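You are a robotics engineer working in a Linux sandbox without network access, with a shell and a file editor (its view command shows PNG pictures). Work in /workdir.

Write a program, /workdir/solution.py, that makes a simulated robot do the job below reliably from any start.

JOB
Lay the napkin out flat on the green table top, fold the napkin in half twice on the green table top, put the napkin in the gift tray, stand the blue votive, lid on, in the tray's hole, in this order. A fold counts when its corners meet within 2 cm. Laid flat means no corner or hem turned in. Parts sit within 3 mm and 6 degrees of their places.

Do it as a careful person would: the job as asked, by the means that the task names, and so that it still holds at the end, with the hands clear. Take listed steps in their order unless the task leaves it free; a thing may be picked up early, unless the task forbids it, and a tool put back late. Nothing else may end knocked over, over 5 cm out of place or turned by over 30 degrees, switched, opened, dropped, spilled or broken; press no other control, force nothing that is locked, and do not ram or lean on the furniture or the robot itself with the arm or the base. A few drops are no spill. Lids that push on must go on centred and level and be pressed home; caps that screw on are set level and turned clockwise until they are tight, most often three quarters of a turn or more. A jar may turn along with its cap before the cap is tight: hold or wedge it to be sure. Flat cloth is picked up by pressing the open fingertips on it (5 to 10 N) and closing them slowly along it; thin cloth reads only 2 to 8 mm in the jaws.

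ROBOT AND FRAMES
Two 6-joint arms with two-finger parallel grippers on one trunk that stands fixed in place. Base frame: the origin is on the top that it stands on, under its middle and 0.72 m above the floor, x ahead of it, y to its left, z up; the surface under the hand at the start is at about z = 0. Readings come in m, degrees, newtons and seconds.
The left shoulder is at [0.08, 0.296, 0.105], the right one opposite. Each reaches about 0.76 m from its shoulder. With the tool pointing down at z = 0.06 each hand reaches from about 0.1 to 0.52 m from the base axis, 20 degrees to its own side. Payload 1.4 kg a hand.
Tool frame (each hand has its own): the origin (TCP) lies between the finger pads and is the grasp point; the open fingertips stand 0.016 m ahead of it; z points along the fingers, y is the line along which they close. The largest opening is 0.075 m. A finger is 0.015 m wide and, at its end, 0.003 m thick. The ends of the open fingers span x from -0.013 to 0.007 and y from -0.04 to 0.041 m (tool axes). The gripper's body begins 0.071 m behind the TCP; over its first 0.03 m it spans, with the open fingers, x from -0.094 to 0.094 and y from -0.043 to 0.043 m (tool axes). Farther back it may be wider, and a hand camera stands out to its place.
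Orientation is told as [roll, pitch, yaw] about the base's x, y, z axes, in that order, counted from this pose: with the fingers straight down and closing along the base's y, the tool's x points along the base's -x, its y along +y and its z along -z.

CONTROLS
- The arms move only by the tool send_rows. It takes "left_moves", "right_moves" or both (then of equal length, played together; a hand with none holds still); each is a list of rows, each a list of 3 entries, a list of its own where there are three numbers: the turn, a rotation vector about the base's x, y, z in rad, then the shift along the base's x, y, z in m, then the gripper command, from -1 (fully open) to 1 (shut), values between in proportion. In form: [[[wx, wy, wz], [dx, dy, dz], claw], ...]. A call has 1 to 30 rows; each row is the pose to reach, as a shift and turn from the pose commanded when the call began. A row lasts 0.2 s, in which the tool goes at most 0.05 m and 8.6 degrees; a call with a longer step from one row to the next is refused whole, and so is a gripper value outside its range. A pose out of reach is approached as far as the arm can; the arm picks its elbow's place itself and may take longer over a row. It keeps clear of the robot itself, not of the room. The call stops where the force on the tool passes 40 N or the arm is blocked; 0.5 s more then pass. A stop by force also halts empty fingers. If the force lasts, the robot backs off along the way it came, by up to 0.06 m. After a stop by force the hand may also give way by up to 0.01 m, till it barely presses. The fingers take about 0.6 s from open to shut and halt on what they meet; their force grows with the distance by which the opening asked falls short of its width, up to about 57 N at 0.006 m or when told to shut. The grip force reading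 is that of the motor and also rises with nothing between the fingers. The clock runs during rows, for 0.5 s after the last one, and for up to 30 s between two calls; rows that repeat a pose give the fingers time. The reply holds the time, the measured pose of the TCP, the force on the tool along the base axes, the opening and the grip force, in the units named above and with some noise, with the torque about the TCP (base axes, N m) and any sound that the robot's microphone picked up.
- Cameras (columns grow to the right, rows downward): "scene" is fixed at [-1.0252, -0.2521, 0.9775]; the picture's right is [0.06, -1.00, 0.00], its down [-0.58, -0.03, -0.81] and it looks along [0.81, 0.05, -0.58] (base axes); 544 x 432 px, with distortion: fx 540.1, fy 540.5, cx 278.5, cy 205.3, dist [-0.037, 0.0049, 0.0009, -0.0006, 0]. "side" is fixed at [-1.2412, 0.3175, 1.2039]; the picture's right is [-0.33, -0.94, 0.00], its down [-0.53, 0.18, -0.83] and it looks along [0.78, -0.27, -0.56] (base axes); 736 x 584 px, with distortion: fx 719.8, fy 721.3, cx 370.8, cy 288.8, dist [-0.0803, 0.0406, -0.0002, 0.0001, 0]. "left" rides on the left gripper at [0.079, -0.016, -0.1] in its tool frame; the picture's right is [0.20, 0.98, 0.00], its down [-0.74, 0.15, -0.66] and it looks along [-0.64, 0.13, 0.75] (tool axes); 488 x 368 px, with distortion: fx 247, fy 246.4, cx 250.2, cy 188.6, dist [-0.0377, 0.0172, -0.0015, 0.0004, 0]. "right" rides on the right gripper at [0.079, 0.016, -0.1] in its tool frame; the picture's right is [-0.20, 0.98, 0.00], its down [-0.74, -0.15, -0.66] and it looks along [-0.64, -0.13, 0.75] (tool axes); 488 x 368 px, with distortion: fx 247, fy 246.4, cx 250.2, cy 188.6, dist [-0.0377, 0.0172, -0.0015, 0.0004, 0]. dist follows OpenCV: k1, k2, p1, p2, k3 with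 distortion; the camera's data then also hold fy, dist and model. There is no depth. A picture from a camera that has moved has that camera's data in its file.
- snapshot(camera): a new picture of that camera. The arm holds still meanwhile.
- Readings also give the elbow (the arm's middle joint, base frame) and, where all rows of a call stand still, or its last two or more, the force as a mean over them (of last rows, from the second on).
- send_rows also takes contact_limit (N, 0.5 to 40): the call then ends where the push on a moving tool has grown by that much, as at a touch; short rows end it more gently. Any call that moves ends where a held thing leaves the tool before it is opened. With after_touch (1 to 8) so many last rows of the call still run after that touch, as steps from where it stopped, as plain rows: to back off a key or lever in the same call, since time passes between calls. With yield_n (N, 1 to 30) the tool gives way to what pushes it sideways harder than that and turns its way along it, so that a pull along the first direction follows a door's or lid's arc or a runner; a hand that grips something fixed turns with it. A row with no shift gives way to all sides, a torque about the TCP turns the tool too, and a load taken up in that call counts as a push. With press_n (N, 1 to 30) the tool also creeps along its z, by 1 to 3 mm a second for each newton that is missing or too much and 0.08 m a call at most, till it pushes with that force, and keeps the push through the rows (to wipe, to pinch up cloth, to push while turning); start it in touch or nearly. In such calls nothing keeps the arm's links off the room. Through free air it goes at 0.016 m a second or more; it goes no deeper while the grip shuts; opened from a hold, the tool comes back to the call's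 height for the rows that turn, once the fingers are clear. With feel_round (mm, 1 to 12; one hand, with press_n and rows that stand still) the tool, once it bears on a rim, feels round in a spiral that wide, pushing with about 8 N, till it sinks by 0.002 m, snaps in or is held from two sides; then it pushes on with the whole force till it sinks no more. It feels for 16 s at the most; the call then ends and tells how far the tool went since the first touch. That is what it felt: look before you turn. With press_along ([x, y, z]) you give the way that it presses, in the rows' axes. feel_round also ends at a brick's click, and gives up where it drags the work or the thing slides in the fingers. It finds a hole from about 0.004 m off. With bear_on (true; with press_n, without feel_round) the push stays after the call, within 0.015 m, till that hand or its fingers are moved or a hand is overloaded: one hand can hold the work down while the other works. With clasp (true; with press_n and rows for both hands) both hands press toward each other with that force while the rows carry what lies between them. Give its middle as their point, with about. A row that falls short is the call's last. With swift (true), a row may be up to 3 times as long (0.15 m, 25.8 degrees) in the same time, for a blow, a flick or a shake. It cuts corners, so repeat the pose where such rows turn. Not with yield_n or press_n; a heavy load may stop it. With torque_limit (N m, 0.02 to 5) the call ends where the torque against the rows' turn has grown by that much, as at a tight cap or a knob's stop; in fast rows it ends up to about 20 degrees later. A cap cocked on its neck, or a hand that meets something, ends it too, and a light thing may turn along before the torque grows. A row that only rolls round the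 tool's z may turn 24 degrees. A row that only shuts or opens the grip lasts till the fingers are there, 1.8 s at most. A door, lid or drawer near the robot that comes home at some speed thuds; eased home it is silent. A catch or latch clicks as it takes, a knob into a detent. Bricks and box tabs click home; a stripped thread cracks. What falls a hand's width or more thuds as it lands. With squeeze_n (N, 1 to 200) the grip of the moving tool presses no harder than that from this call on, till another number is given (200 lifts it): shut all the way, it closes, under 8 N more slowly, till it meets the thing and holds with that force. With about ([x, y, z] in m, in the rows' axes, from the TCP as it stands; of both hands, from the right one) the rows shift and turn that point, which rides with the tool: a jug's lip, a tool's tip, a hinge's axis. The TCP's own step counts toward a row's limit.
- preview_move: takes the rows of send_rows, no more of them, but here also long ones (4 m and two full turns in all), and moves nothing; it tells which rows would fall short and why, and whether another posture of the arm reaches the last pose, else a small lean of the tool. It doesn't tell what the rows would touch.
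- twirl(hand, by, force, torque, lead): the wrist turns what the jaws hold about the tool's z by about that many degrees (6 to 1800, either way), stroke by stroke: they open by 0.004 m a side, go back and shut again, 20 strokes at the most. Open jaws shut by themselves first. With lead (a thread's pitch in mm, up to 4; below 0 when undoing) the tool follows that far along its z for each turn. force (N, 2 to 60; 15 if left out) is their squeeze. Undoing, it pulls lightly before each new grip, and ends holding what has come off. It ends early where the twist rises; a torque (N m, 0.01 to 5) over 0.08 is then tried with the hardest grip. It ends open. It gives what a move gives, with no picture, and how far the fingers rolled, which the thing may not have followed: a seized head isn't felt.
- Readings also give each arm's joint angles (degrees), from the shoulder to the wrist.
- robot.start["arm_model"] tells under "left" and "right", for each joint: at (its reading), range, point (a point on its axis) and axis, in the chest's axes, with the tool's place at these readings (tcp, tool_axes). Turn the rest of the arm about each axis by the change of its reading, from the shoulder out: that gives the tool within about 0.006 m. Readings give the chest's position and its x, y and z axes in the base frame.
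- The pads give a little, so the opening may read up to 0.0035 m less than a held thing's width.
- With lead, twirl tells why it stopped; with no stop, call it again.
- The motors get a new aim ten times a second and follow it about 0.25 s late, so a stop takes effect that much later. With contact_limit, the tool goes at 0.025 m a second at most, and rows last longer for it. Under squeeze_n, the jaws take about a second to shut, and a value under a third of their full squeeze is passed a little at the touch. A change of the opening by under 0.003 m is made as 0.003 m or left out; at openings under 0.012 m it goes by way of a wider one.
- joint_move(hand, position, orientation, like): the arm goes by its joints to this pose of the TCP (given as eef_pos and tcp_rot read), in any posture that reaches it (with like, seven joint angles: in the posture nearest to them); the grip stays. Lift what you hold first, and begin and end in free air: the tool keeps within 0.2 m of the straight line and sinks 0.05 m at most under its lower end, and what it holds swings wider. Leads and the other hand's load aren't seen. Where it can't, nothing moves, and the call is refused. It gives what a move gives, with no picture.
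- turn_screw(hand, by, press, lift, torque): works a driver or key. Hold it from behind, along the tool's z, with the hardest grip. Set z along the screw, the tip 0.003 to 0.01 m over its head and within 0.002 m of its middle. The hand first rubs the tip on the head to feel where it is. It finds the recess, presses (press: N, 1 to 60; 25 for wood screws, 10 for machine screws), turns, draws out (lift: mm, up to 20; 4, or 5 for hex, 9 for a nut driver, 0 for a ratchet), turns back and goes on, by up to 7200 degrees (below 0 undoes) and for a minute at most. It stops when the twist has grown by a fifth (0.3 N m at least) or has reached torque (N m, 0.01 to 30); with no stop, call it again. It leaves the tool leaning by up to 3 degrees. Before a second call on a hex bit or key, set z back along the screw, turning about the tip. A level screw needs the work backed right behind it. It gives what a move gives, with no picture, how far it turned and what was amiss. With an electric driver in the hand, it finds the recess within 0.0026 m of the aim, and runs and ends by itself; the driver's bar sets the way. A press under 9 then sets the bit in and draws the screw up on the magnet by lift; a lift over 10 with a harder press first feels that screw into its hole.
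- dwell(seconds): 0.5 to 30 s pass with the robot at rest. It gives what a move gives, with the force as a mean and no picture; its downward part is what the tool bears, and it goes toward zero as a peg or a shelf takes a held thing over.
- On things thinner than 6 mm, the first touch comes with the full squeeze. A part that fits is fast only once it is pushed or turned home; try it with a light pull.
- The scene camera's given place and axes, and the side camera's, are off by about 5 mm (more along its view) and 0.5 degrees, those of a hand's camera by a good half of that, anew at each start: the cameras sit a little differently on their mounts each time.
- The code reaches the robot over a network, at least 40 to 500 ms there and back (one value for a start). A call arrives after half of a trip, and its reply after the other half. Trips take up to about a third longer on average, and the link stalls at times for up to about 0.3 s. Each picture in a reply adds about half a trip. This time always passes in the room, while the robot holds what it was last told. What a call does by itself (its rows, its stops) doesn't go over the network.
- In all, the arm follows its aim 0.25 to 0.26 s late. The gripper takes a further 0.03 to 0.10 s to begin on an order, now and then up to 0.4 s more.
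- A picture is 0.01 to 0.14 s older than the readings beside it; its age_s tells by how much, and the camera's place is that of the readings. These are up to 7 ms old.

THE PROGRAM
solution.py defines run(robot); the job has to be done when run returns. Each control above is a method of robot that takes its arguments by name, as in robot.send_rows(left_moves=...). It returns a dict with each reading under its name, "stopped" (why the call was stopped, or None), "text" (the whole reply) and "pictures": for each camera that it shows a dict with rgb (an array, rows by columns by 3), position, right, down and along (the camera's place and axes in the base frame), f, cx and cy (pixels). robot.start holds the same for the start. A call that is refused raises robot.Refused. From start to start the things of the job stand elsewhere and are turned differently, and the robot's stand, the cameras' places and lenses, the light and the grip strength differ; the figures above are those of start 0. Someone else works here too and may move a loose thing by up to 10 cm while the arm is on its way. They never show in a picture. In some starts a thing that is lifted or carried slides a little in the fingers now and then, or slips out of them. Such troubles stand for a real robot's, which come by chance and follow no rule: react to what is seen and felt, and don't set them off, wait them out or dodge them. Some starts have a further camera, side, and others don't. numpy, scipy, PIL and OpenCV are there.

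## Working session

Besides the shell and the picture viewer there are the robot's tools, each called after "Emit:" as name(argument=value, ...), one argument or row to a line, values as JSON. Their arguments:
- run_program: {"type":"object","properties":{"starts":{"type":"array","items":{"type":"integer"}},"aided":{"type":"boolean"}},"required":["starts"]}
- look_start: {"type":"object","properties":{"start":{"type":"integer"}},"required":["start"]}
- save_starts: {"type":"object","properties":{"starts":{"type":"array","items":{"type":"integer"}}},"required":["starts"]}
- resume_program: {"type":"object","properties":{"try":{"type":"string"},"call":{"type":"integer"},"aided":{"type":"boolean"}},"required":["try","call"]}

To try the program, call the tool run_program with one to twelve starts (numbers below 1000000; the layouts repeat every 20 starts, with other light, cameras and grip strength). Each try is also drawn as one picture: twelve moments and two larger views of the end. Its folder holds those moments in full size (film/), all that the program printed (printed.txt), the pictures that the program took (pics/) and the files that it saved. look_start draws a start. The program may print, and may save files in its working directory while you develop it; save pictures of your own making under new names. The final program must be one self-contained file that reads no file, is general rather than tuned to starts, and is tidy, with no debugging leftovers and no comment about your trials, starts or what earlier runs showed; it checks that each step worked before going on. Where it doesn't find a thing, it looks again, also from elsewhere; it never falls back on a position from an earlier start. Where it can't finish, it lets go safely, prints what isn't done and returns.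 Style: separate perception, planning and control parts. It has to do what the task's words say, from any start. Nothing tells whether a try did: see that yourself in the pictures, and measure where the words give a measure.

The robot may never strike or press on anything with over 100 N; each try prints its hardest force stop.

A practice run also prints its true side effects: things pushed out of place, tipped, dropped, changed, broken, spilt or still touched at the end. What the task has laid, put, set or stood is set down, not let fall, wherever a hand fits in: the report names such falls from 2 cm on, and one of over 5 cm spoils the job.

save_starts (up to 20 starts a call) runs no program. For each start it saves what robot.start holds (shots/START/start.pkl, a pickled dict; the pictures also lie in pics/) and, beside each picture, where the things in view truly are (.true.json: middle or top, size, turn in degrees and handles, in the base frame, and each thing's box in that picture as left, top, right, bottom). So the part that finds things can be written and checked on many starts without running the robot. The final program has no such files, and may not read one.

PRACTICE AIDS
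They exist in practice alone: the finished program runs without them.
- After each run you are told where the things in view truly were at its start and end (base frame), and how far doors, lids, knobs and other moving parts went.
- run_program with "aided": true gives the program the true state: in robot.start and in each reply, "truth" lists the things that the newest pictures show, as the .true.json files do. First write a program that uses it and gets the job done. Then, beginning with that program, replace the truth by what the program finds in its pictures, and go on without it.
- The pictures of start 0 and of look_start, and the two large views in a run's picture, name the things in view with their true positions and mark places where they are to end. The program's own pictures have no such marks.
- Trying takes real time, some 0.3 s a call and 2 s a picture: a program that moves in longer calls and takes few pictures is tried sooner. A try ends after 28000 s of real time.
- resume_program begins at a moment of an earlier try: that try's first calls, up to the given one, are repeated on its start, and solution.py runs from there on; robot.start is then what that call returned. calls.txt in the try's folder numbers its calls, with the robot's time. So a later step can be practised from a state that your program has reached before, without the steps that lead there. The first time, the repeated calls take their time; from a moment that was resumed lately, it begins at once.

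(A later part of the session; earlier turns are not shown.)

Emit:
run_program(
  starts=[140,141,142,143,144,145,146,147,148,149,150,151],
  aided=true,
)

```text
start 140: the program ran to its end; ended at 292 s after 124 calls; force stops 0; side effects: none; picture: runs/087_start140/film.png
truly, at the start (base frame, m): napkin middle [0.152, -0.068, 0.019], its own corners [[0.138, 0.032, 0.001], [0.22, -0.03, 0.001], [0.109, -0.098, 0.022], [0.199, -0.034, 0.025]], 21% lying open; gift tray top [0.21, -0.707, 0.005], turned 90.0 degrees; votive candle middle [0.038, -0.537, 0.027], turned 33.0 degrees; votive lid middle [0.008, -0.628, 0.015], turned 96.0 degrees; gift tray middle [0.21, -0.67, 0.014], turned -90.0 degrees; door lever middle [0.472, 0.561, 0.301], turned to -0.0 degrees (shut 0.0, open 40.0)
truly, at the end (base frame, m): napkin middle [0.201, -0.039, 0.005], its own corners [[0.274, 0.044, 0.001], [0.273, 0.027, 0.001], [0.289, 0.023, 0.008], [0.285, 0.026, 0.003]], 27% lying open; green table top top [0.198, -0.32, 0.0], turned 90.0 degrees; gift tray top [0.21, -0.707, 0.005], turned 90.0 degrees; votive candle middle [0.038, -0.537, 0.027], turned 33.0 degrees; votive lid middle [0.008, -0.628, 0.015], turned 96.0 degrees
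truly, parts that move: door lever turns from 0 (shut) to 40 (open) degrees: -0 at the start, -0 to -0 on the way, -0 at the end
212 s, done: lay the napkin out flat
244 s, done: fold it in half

start 141: the program ran to its end; ended at 371 s after 165 calls; force stops 0; side effects: none; picture: runs/087_start141/film.png
truly, at the start (base frame, m): napkin middle [0.144, -0.031, 0.021], its own corners [[0.123, 0.062, 0.001], [0.207, 0.008, 0.002], [0.047, -0.11, 0.001], [0.143, 0.007, 0.045]], 20% lying open; gift tray top [0.21, -0.707, 0.005], turned 90.0 degrees; votive candle middle [0.014, -0.458, 0.027], turned -133.0 degrees; votive lid middle [0.032, -0.668, 0.015], turned 144.0 degrees; gift tray middle [0.21, -0.67, 0.014], turned -90.0 degrees; door lever middle [0.472, 0.561, 0.301], turned to -0.0 degrees (shut 0.0, open 40.0)
truly, at the end (base frame, m): napkin middle [0.199, -0.711, 0.013], its own corners [[0.267, -0.622, 0.006], [0.265, -0.634, 0.006], [0.263, -0.665, 0.016], [0.27, -0.638, 0.009]], 24% lying open; green table top top [0.198, -0.32, 0.0], turned 90.0 degrees; gift tray top [0.21, -0.707, 0.005], turned 90.0 degrees; votive candle middle [0.21, -0.568, 0.032], turned -88.0 degrees; votive lid middle [0.21, -0.568, 0.068], turned 179.0 degrees; gift tray middle [0.21, -0.67, 0.014], turned -90.0 degrees; door lever middle [0.472, 0.561, 0.301], turned to -0.0 degrees (shut 0.0, open 40.0)
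truly, parts that move: door lever turns from 0 (shut) to 40 (open) degrees: -0 at the start, -0 to -0 on the way, -0 at the end
132 s, done: lay the napkin out flat
163 s, done: fold it in half
205 s, done: fold it in half again
276 s, done: put it in the tray
328 s, done: put the lid on the votive
371 s, done: stand the votive in the tray's hole

start 142: the program ran to its end; ended at 311 s after 118 calls; force stops 0; side effects: none; picture: runs/087_start142/film.png
truly, at the start (base frame, m): napkin middle [0.128, -0.011, 0.017], its own corners [[0.082, 0.069, 0.001], [0.177, 0.042, 0.006], [0.096, -0.086, 0.018], [0.124, 0.049, 0.047]], 21% lying open; green table top top [0.198, -0.32, 0.0], turned 90.0 degrees; gift tray top [0.21, -0.707, 0.005], turned 90.0 degrees; votive candle middle [0.02, -0.573, 0.027], turned -45.0 degrees; votive lid middle [0.023, -0.671, 0.015], turned -4.0 degrees; gift tray middle [0.21, -0.67, 0.014], turned -90.0 degrees; door lever middle [0.472, 0.561, 0.301], turned to -0.0 degrees (shut 0.0, open 40.0)
truly, at the end (base frame, m): napkin middle [0.184, 0.041, 0.006], its own corners [[0.068, 0.168, 0.001], [0.075, -0.097, 0.003], [0.368, -0.069, 0.001], [0.22, 0.177, 0.001]], 76% lying open; gift tray top [0.21, -0.707, 0.005], turned 90.0 degrees; votive candle middle [0.02, -0.573, 0.027], turned -45.0 degrees; votive lid middle [0.023, -0.671, 0.015], turned -4.0 degrees
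truly, parts that move: door lever turns from 0 (shut) to 40 (open) degrees: -0 at the start, -0 to -0 on the way, -0 at the end; left window sash turns from 0 (shut) to 80 (open) degrees: 0 at the start, 0 to 0 on the way, 0 at the end

start 143: the program ran to its end; ended at 338 s after 137 calls; force stops 0; side effects: none; picture: runs/087_start143/film.png
truly, at the start (base frame, m): napkin middle [0.196, -0.052, 0.017], its own corners [[0.194, 0.058, 0.001], [0.266, -0.012, 0.001], [0.155, -0.088, 0.021], [0.281, -0.066, 0.001]], 24% lying open; gift tray top [0.21, -0.707, 0.005], turned 90.0 degrees; votive candle middle [0.023, -0.599, 0.027], turned -101.0 degrees; votive lid middle [0.05, -0.79, 0.015], turned -76.0 degrees; gift tray middle [0.21, -0.67, 0.014], turned -90.0 degrees; door lever middle [0.472, 0.561, 0.301], turned to -0.0 degrees (shut 0.0, open 40.0)
truly, at the end (base frame, m): napkin middle [0.215, -0.716, 0.015], its own corners [[0.283, -0.653, 0.006], [0.295, -0.659, 0.011], [0.298, -0.644, 0.007], [0.276, -0.647, 0.006]], 22% lying open; green table top top [0.198, -0.32, 0.0], turned 90.0 degrees; gift tray top [0.21, -0.707, 0.005], turned 90.0 degrees; votive candle middle [0.023, -0.599, 0.027], turned -101.0 degrees; votive lid middle [0.022, -0.599, 0.063], turned -75.0 degrees; door lever middle [0.472, 0.561, 0.301], turned to -0.0 degrees (shut 0.0, open 40.0); gift tray middle [0.21, -0.67, 0.014], turned -90.0 degrees; left window handle middle [0.479, -0.515, 0.627], turned to 0.0 degrees (shut 0.0, open 90.0)
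truly, parts that move: door lever turns from 0 (shut) to 40 (open) degrees: -0 at the start, -0 to -0 on the way, -0 at the end; left window handle turns from 0 (shut) to 90 (open) degrees: 0 at the start, 0 to 0 on the way, 0 at the end
138 s, done: lay the napkin out flat
171 s, done: fold it in half
221 s, done: fold it in half again
296 s, done: put it in the tray
332 s, done: put the lid on the votive

start 144: the program ran to its end; ended at 325 s after 119 calls; force stops 0; side effects: none; picture: runs/087_start144/film.png
truly, at the start (base frame, m): napkin middle [0.128, -0.039, 0.018], its own corners [[0.075, 0.053, 0.001], [0.171, 0.023, 0.004], [0.099, -0.104, 0.029], [0.119, 0.004, 0.044]], 22% lying open; gift tray top [0.21, -0.707, 0.005], turned 90.0 degrees; votive candle middle [0.012, -0.444, 0.027], turned 179.0 degrees; votive lid middle [0.015, -0.761, 0.015], turned 158.0 degrees; gift tray middle [0.21, -0.67, 0.014], turned -90.0 degrees; door lever middle [0.472, 0.561, 0.301], turned to -0.0 degrees (shut 0.0, open 40.0)
truly, at the end (base frame, m): napkin middle [0.208, 0.001, 0.004], its own corners [[0.351, 0.16, 0.002], [0.055, 0.145, 0.001], [0.075, -0.164, 0.001], [0.329, -0.125, 0.001]], 88% lying open; green table top top [0.199, -0.32, 0.0], turned 90.0 degrees; gift tray top [0.21, -0.707, 0.005], turned 90.0 degrees; votive candle middle [0.012, -0.444, 0.027], turned 179.0 degrees; votive lid middle [0.015, -0.761, 0.015], turned 158.0 degrees
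truly, parts that move: door lever turns from 0 (shut) to 40 (open) degrees: -0 at the start, -0 to -0 on the way, -0 at the end

start 145: the program ran to its end; ended at 316 s after 134 calls; force stops 0; side effects: none; picture: runs/087_start145/film.png
truly, at the start (base frame, m): napkin middle [0.185, -0.069, 0.019], its own corners [[0.143, 0.013, 0.001], [0.228, -0.009, 0.01], [0.179, -0.124, 0.02], [0.195, -0.022, 0.042]], 21% lying open; green table top top [0.198, -0.32, 0.0], turned 90.0 degrees; gift tray top [0.21, -0.707, 0.005], turned 90.0 degrees; votive candle middle [0.012, -0.487, 0.027], turned -153.0 degrees; votive lid middle [0.031, -0.639, 0.015], turned 115.0 degrees; gift tray middle [0.21, -0.67, 0.014], turned -90.0 degrees; door lever middle [0.472, 0.561, 0.301], turned to -0.0 degrees (shut 0.0, open 40.0)
truly, at the end (base frame, m): napkin middle [0.196, 0.017, 0.005], its own corners [[0.296, 0.186, 0.001], [0.056, 0.148, 0.006], [0.07, -0.159, 0.003], [0.342, -0.08, 0.001]], 82% lying open; green table top top [0.198, -0.32, 0.0], turned 90.0 degrees; gift tray top [0.21, -0.707, 0.005], turned 90.0 degrees; votive candle middle [0.012, -0.487, 0.027], turned -153.0 degrees; votive lid middle [0.031, -0.639, 0.015], turned 115.0 degrees
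truly, parts that move: door lever turns from 0 (shut) to 40 (open) degrees: -0 at the start, -0 to -0 on the way, -0 at the end

start 146: the program ran to its end; ended at 308 s after 131 calls; force stops 0; side effects: none; picture: runs/087_start146/film.png
truly, at the start (base frame, m): napkin middle [0.142, -0.024, 0.018], its own corners [[0.116, 0.065, 0.001], [0.2, 0.022, 0.005], [0.154, -0.085, 0.029], [0.155, 0.017, 0.035]], 23% lying open; green table top top [0.199, -0.32, 0.0], turned 90.0 degrees; gift tray top [0.21, -0.707, 0.005], turned 90.0 degrees; votive candle middle [0.027, -0.549, 0.027], turned 21.0 degrees; votive lid middle [0.014, -0.653, 0.015], turned 82.0 degrees; gift tray middle [0.21, -0.67, 0.014], turned -90.0 degrees; door lever middle [0.472, 0.561, 0.301], turned to -0.0 degrees (shut 0.0, open 40.0)
truly, at the end (base frame, m): napkin middle [0.214, -0.004, 0.004], its own corners [[0.365, -0.146, 0.002], [0.308, 0.143, 0.006], [0.066, 0.148, 0.002], [0.068, -0.149, 0.01]], 85% lying open; green table top top [0.199, -0.32, 0.0], turned 90.0 degrees; gift tray top [0.21, -0.707, 0.005], turned 90.0 degrees; votive candle middle [0.027, -0.549, 0.027], turned 21.0 degrees; votive lid middle [0.014, -0.653, 0.015], turned 82.0 degrees
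truly, parts that move: door lever turns from 0 (shut) to 40 (open) degrees: -0 at the start, -0 to -0 on the way, -0 at the end

start 147: the program ran to its end; ended at 322 s after 139 calls; force stops 1, the hardest at 56 N; side effects: none; picture: runs/087_start147/film.png
truly, at the start (base frame, m): napkin middle [0.231, -0.043, 0.017], its own corners [[0.237, 0.052, 0.001], [0.303, -0.024, 0.004], [0.212, -0.098, 0.024], [0.261, -0.015, 0.035]], 23% lying open; green table top top [0.199, -0.32, 0.0], turned 90.0 degrees; gift tray top [0.21, -0.707, 0.005], turned 90.0 degrees; votive candle middle [0.05, -0.543, 0.027], turned -108.0 degrees; votive lid middle [0.012, -0.777, 0.015], turned -164.0 degrees; gift tray middle [0.21, -0.67, 0.014], turned -90.0 degrees; door lever middle [0.472, 0.561, 0.301], turned to -0.0 degrees (shut 0.0, open 40.0)
truly, at the end (base frame, m): napkin middle [0.165, 0.046, 0.003], its own corners [[0.003, 0.192, 0.01], [0.07, -0.109, 0.001], [0.294, -0.031, 0.001], [0.303, 0.206, 0.002]], 86% lying open; green table top top [0.199, -0.32, 0.0], turned 90.0 degrees; gift tray top [0.21, -0.707, 0.005], turned 90.0 degrees; votive candle middle [0.05, -0.543, 0.027], turned -108.0 degrees; votive lid middle [0.012, -0.777, 0.015], turned -164.0 degrees
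truly, parts that move: door lever turns from 0 (shut) to 40 (open) degrees: -0 at the start, -0 to -0 on the way, -0 at the end

start 148: the program ran to its end; ended at 145 s after 72 calls; force stops 0; side effects: none; picture: runs/087_start148/film.png
truly, at the start (base frame, m): napkin middle [0.181, -0.02, 0.016], its own corners [[0.17, 0.084, 0.001], [0.24, 0.013, 0.001], [0.066, -0.116, 0.001], [0.273, -0.006, 0.001]], 29% lying open; green table top top [0.198, -0.32, 0.0], turned 90.0 degrees; gift tray top [0.21, -0.707, 0.005], turned 90.0 degrees; votive candle middle [0.003, -0.554, 0.027], turned 156.0 degrees; votive lid middle [0.019, -0.657, 0.015], turned -164.0 degrees; gift tray middle [0.21, -0.67, 0.014], turned -90.0 degrees; door lever middle [0.472, 0.561, 0.301], turned to -0.0 degrees (shut 0.0, open 40.0)
truly, at the end (base frame, m): napkin middle [0.211, 0.008, 0.002], its own corners [[0.064, 0.175, 0.003], [0.365, 0.149, 0.001], [0.359, -0.145, 0.001], [0.049, -0.135, 0.004]], 94% lying open; green table top top [0.198, -0.32, 0.0], turned 90.0 degrees; gift tray top [0.21, -0.707, 0.005], turned 90.0 degrees; votive candle middle [0.003, -0.554, 0.027], turned 156.0 degrees; votive lid middle [0.019, -0.657, 0.015], turned -164.0 degrees
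truly, parts that move: door lever turns from 0 (shut) to 40 (open) degrees: -0 at the start, -0 to -0 on the way, -0 at the end

start 149: the program ran to its end; ended at 326 s after 126 calls; force stops 0; side effects: none; picture: runs/087_start149/film.png
truly, at the start (base frame, m): napkin middle [0.151, 0.006, 0.016], its own corners [[0.123, 0.09, 0.001], [0.212, 0.055, 0.011], [0.161, -0.067, 0.027], [0.189, 0.037, 0.009]], 23% lying open; green table top top [0.198, -0.32, 0.0], turned 90.0 degrees; gift tray top [0.21, -0.707, 0.005], turned 90.0 degrees; votive candle middle [0.017, -0.524, 0.027], turned -158.0 degrees; votive lid middle [0.022, -0.663, 0.015], turned 148.0 degrees; gift tray middle [0.21, -0.67, 0.014], turned -90.0 degrees; door lever middle [0.472, 0.561, 0.301], turned to -0.0 degrees (shut 0.0, open 40.0)
truly, at the end (base frame, m): napkin middle [0.218, 0.004, 0.002], its own corners [[0.061, 0.149, 0.004], [0.068, -0.16, 0.001], [0.375, -0.137, 0.001], [0.359, 0.154, 0.001]], 93% lying open; green table top top [0.198, -0.32, 0.0], turned 90.0 degrees; gift tray top [0.21, -0.707, 0.005], turned 90.0 degrees; votive candle middle [0.017, -0.524, 0.027], turned -158.0 degrees; votive lid middle [0.022, -0.663, 0.015], turned 148.0 degrees
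truly, parts that move: door lever turns from 0 (shut) to 40 (open) degrees: -0 at the start, -0 to -0 on the way, -0 at the end

start 150: the program ran to its end; ended at 308 s after 124 calls; force stops 1, the hardest at 47 N; side effects: none; picture: runs/087_start150/film.png
truly, at the start (base frame, m): napkin middle [0.195, 0.004, 0.019], its own corners [[0.145, 0.088, 0.001], [0.235, 0.068, 0.005], [0.209, -0.069, 0.042], [0.214, 0.065, 0.035]], 23% lying open; green table top top [0.199, -0.32, 0.0], turned 90.0 degrees; gift tray top [0.21, -0.707, 0.005], turned 90.0 degrees; votive candle middle [0.0, -0.494, 0.027], turned -99.0 degrees; votive lid middle [0.037, -0.628, 0.015], turned 66.0 degrees; gift tray middle [0.21, -0.67, 0.014], turned -90.0 degrees; door lever middle [0.472, 0.561, 0.301], turned to -0.0 degrees (shut 0.0, open 40.0)
truly, at the end (base frame, m): napkin middle [0.219, 0.011, 0.008], its own corners [[0.317, -0.093, 0.002], [0.361, 0.151, 0.006], [0.094, 0.142, 0.004], [0.075, -0.1, 0.005]], 70% lying open; green table top top [0.199, -0.32, 0.0], turned 90.0 degrees; gift tray top [0.21, -0.707, 0.005], turned 90.0 degrees; votive candle middle [0.0, -0.494, 0.027], turned -99.0 degrees; votive lid middle [0.037, -0.628, 0.015], turned 66.0 degrees
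truly, parts that move: door lever turns from 0 (shut) to 40 (open) degrees: -0 at the start, -0 to -0 on the way, -0 at the end

start 151: the program ran to its end; ended at 338 s after 130 calls; force stops 0; side effects: none; picture: runs/087_start151/film.png
truly, at the start (base frame, m): napkin middle [0.217, -0.062, 0.018], its own corners [[0.178, 0.025, 0.001], [0.277, -0.023, 0.006], [0.212, -0.122, 0.036], [0.228, -0.022, 0.038]], 23% lying open; green table top top [0.198, -0.32, 0.0], turned 90.0 degrees; gift tray top [0.21, -0.707, 0.005], turned 90.0 degrees; votive candle middle [0.076, -0.477, 0.027], turned -94.0 degrees; votive lid middle [0.022, -0.683, 0.015], turned -132.0 degrees; gift tray middle [0.21, -0.67, 0.014], turned -90.0 degrees; door lever middle [0.472, 0.561, 0.301], turned to -0.0 degrees (shut 0.0, open 40.0)
truly, at the end (base frame, m): napkin middle [0.223, 0.0, 0.003], its own corners [[0.382, 0.146, 0.009], [0.079, 0.16, 0.001], [0.064, -0.145, 0.003], [0.329, -0.146, 0.011]], 87% lying open; green table top top [0.198, -0.32, 0.0], turned 90.0 degrees; gift tray top [0.21, -0.707, 0.005], turned 90.0 degrees; votive candle middle [0.076, -0.477, 0.027], turned -94.0 degrees; votive lid middle [0.022, -0.683, 0.015], turned -132.0 degrees
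truly, parts that move: door lever turns from 0 (shut) to 40 (open) degrees: -0 at the start, -0 to -0 on the way, -0 at the end
```

```bash
cd /workdir; ls; wc -l src/*.py; ls -d runs/087* 2>/dev/null | head -20; ls | head -50
```

```text
data
lib
pics
runs
shots
solution.py
src
start0
view
    99 src/a_head.py
   253 src/b_kin.py
   210 src/c_motion.py
    82 src/d_camera.py
    46 src/e_viewplan.py
   107 src/f_colour.py
   123 src/g_calib.py
    58 src/h_eyes.py
   310 src/i_cloth.py
   181 src/i_things.py
   125 src/j_grip.py
   209 src/k_flatplan.py
   118 src/k_foldplan.py
    40 src/k_partplan.py
   207 src/m_hands.py
   144 src/n_parts.py
   196 src/p_job.py
  2508 total
runs/087_start140
runs/087_start141
runs/087_start142
runs/087_start143
runs/087_start144
runs/087_start145
runs/087_start146
runs/087_start147
runs/087_start148
runs/087_start149
runs/087_start150
runs/087_start151
data
lib
pics
runs
shots
solution.py
src
start0
view
```

```bash
cd /workdir; cat /tmp/w/driver87.py; cat src/p_job.py
```

```text
import sys; sys.path.insert(0,'/workdir/lib')
from x import *
import traceback
LIMIT=290
def run(robot):
    J=setup(robot);J.diagnose=False;m=J.motion
    def late(*a,**k):
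        if m.reply['clock']>LIMIT:raise Unfinished('time')
    wrapm(J,'spread_out',None,late);wrapm(J.hands,'fold',None,late);fails=[0]
    def stuck(r,*a,**k):
        fails[0]=fails[0]+1 if r else 0
        if fails[0]>4:raise Unfinished('stuck')
    wrapm(m,'travel',stuck)
    def lay_out(M):
        tried=[]
        while True:
            if M.squarish and M.area>.8*SIDE**2:
                Q=np.array(J.K['kin']['own_corners']);n=0
                for i,p in enumerate(Q):
                    if p[2]>.0085:
                        box=M.quadrangle();k=np.argmin(np.linalg.norm(box-p[:2],axis=1));inw=unit(unit(box[(k+1)%4]-box[k])+unit(box[k-1]-box[k]))
                        w=Wipe(Flaw(box[k],inw,max((p[:2]-box[k])@inw,0)*.8),m.arms);log('WIPE',i,mm(p),mm(box[k]),'cost %.1f'%w.cost)
                        if w.cost<6:J.hands.wipe(w,None);n+=1
                if n:M=J.survey(disc_points(M.points[:,:2].mean(0),.2))
            if M.lies_neat(0):J.done(1);return M
            M,tried=J.spread_out(M,tried)
    J.lay_out=lay_out
    try: J.do()
    except Unfinished as e: log('UNFINISHED',e)
    except Exception: log(traceback.format_exc())
    fails[0]=-9;log('END',J.steps_done,J.clock())
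class Job:
    """The steps of the job, each checked by looking. `to_do` lists what is not done yet."""

    ROUNDS, TRIES = 24, 4

    def __init__(self, motion, eyes):
        self.motion, self.eyes = motion, eyes
        self.hands, self.parts = Hands(motion, eyes), Parts(motion, eyes)
        self.tray = self.votive = self.lid = None
        self.rounds_left = self.ROUNDS
        self.steps_done = 0

    STEPS = ("lay the napkin out flat", "fold it in half", "fold it in half again", "put it in the tray",
             "put the lid on the votive", "stand the votive in the tray's hole")

    def do(self):
        napkin = self.survey_anew()
        while napkin:
            napkin = self.fold_into_tray(self.lay_out(napkin))
        self.put_lid_on()
        self.stand_votive()

    def done(self, count):
        self.steps_done = count
        print(f"{self.motion.reply['clock']:.0f} s, done: {self.STEPS[count - 1]}")

    def clear_hands(self):
        """Lowers whatever is still held till it bears on something, lets go and takes the hands away."""
        motion = self.motion
        shut = [h for h in HANDS if motion.opening[h] == 0]
        if shut:
            motion.go({h: Move(at_height(motion.aim(h)[0], 0.01)) for h in shut}, contact_limit=8, slack=0.06)
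            motion.go({h: Move(opening=FULL_OPENING) for h in shut}, least_rows=3)
        for hand in HANDS:
            self.hands.park(hand)

    def survey(self, region):
        """Looks at the napkin, which is expected in that region, until its whole outline has been seen."""
        middle = region[:, 1].mean()
        napkin = ClothMap([0.2, middle], (0.26, 0.38), self.eyes.open_table)
        targets = {h: region[SIGN[h] * (region[:, 1] - middle) > -0.03] for h in HANDS}
        for count in range(4):
            for view in self.eyes.look(targets):
                napkin.add(view)
            rim = napkin.unseen_rim()
            if napkin.area < 0.004:
                targets = {h: disc_points([0.2, middle + SIGN[h] * (0.1 + 0.08 * count)], 0.22) for h in HANDS}
            elif len(rim) < 60:
                break
            else:
                targets = {self.parts.nearest_hand(np.median(rim, axis=0)): rim[::len(rim) // 24]}
        if napkin.area < 0.004:
            raise Unfinished("the napkin was not found")
        return napkin

    def survey_anew(self):
        """Looks at the napkin where the scene camera sees it, or else between the arms."""
        points = self.parts.see("scene").napkin_points(0.02)
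        return self.survey(disc_points(np.median(points, axis=0) if len(points) > 60 else [0.2, 0.0], 0.17))

    def spread_out(self, napkin, tried, end=None):
        """One round of spreading, by the napkin's end in the direction `end` if that is given.
        Returns the napkin as it then lies, and the holds that are not worth trying next."""
        self.steps_done, self.rounds_left = 0, self.rounds_left - 1
        if self.rounds_left < 0:
            raise Unfinished("the napkin would not come right")
        arms = self.motion.arms
        streak = end and best_streak(napkin, arms, tried, [end])
        spread = None if streak else best_spread(napkin, arms, tried)
        streak = None if spread else streak or best_streak(napkin, arms, tried)
        if not spread and not streak:
            raise Unfinished("the napkin is out of reach")
        if spread and self.hands.spread(spread, napkin):
            return self.survey(spread.region()), [spread.lay.places(min(spread.widest, SIDE))]
        if streak and self.hands.streak(*streak, napkin):
            return self.survey(disc_points([0.22, 0.0], 0.2)), []
        return self.survey_anew(), tried + [[hold.point for hold in spread.holds] if spread else [streak[1].place]]

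    def lay_out(self, napkin):
        tried = []
        while not napkin.lies_neat(0):
            napkin, tried = self.spread_out(napkin, tried)
        self.done(1)
        return napkin

    def fold_into_tray(self, napkin):
        """Folds the flat napkin twice and puts it in the tray. A step is tried again while the napkin lies as before it.
        If one goes wrong, the napkin is opened again and returned as it then lies."""
        for folds, plan in enumerate((first_fold, second_fold)):
            for count in range(self.TRIES):
                fold = plan(napkin, 0.006 * count)
                napkin = self.survey(fold.region()) if self.hands.fold(fold, napkin) else self.survey_anew()
                if not napkin.lies_neat(folds):
                    break
            if not napkin.lies_neat(folds + 1):
                return self.open_up(napkin)
            self.done(folds + 2)
        for _ in range(self.TRIES):
            if self.put_in_tray(napkin):
                return self.done(4)
            napkin = self.survey_anew()
            if not napkin.lies_neat(2):
                break
        return self.open_up(napkin)

    def open_up(self, napkin):
        """Takes a badly folded napkin by the corners of its top layer, which the folds leave on its far side, to the left."""
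        if napkin.area < 0.36 * SIDE ** 2:
            return self.spread_out(napkin, [], end=np.pi / 4)[0]
        return self.spread_out(napkin, [napkin.quadrangle()[::3]] * 3)[0]

    def find_tray(self):
        self.tray, view = self.parts.search("tray", lambda view: view.tray(), 0.15, self.tray)
        return view

    def see_tray(self, view):
        self.tray = view.tray(self.tray) or view.tray() or self.tray
        return self.tray

    def put_in_tray(self, napkin):
        """Returns whether the napkin is then seen in the tray."""
        self.find_tray()
        hand = self.parts.nearest_hand(self.tray.place)
        self.hands.park(OTHER[hand])
        delivery = Delivery(self.motion.arms[hand], napkin.quadrangle(), self.tray)
        if delivery.slide:
            self.hands.slide(hand, delivery, napkin)
            napkin = self.survey(disc_points(delivery.slide_end.point[:2] - 0.065 * heading(delivery.yaw), 0.12))
            self.hands.park(OTHER[hand])
            delivery = Delivery(self.motion.arms[hand], napkin.quadrangle(), self.tray)
        self.hands.deliver(hand, delivery, napkin, self.tray, lambda: self.see_tray(self.parts.see(hand)))
        return self.find_tray().holds_napkin(self.tray)

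    def move_part(self, shape, pose, fin_yaw, target, clear, hover, force, home):
        """Takes the lid or the votive and seats it at the place that `target` tells, from a picture or from memory.
        Returns whether it has been let go there."""
        parts, hand = self.parts, self.parts.nearest_hand(pose.place)
        cost, q = part_grip(self.motion.arms[hand], shape, pose, fin_yaw)
        held = parts.take(hand, shape, pose, q) if np.isfinite(cost) else None
        if held is None:
            return False
        for _ in range(3):
            if parts.carry(hand, shape, held, target(None), clear):
                held, place = parts.lower(hand, shape, held, target, [hover, hover])
                if place is not None and parts.seat(hand, held, place, force, home):
                    parts.let_go(hand, shape)
                    return True
            if not parts.holds(hand, shape):
                break
        parts.set_back(hand, shape, held, pose.place)
        return False

    def lid_seat(self, view):
        found = view and (view.round_thing_near(VOTIVE, self.votive) or view.round_thing(VOTIVE))
        self.votive = found or self.votive
        return self.votive.place + UP * LID_SEAT if found or not view else None

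    def hole_floor(self, view):
        hole = view and view.hole(self.see_tray(view))
        return (hole.place if hole else self.tray.at(HOLE_MIDDLE)) + UP * (TRAY_FLOOR - HOLE_MIDDLE[2])

    def put_lid_on(self):
        parts = self.parts
        for _ in range(self.TRIES):
            self.votive = parts.search("votive", lambda view: view.round_thing(VOTIVE), 0.03, self.votive)[0]
            self.lid, view = parts.search("lid", lambda view: view.round_thing(LID), 0.03, self.lid)
            if self.move_part(LID, self.lid, view.fin_yaw(self.lid), self.lid_seat, 0.088, 0.02, 10, -0.002):
                shut = parts.see(parts.nearest_hand(self.votive.place)).round_thing_near(SHUT_VOTIVE, self.votive)
                if shut:
                    self.votive = shut
                    return self.done(5)
        raise Unfinished("the lid would not go on")

    def stand_votive(self):
        parts = self.parts
        for _ in range(self.TRIES):
            self.find_tray()
            self.votive = parts.search("votive", lambda view: view.round_thing(SHUT_VOTIVE), 0.03, self.votive)[0]
            if self.move_part(SHUT_VOTIVE, self.votive, None, self.hole_floor, 0.058, 0.036, 6, 0.005):
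                view = parts.see(parts.nearest_hand(self.tray.place))
                place = self.hole_floor(None)
                standing = view.round_thing_near(SHUT_VOTIVE, Pose(place))
                if standing and np.linalg.norm(standing.place - place) < 0.01:
                    return self.done(6)
        raise Unfinished("the votive would not go into the hole")


def run(robot):
    motion = Motion(robot, robot.start["arm_model"])
    job = Job(motion, Eyes(motion, robot.start))
    try:
        job.do()
    except (Unfinished, robot.Refused) as trouble:
        print(f"Giving up: {trouble}. Not done: {'; '.join(job.STEPS[job.steps_done:])}.")
    finally:
        job.clear_hands()
```

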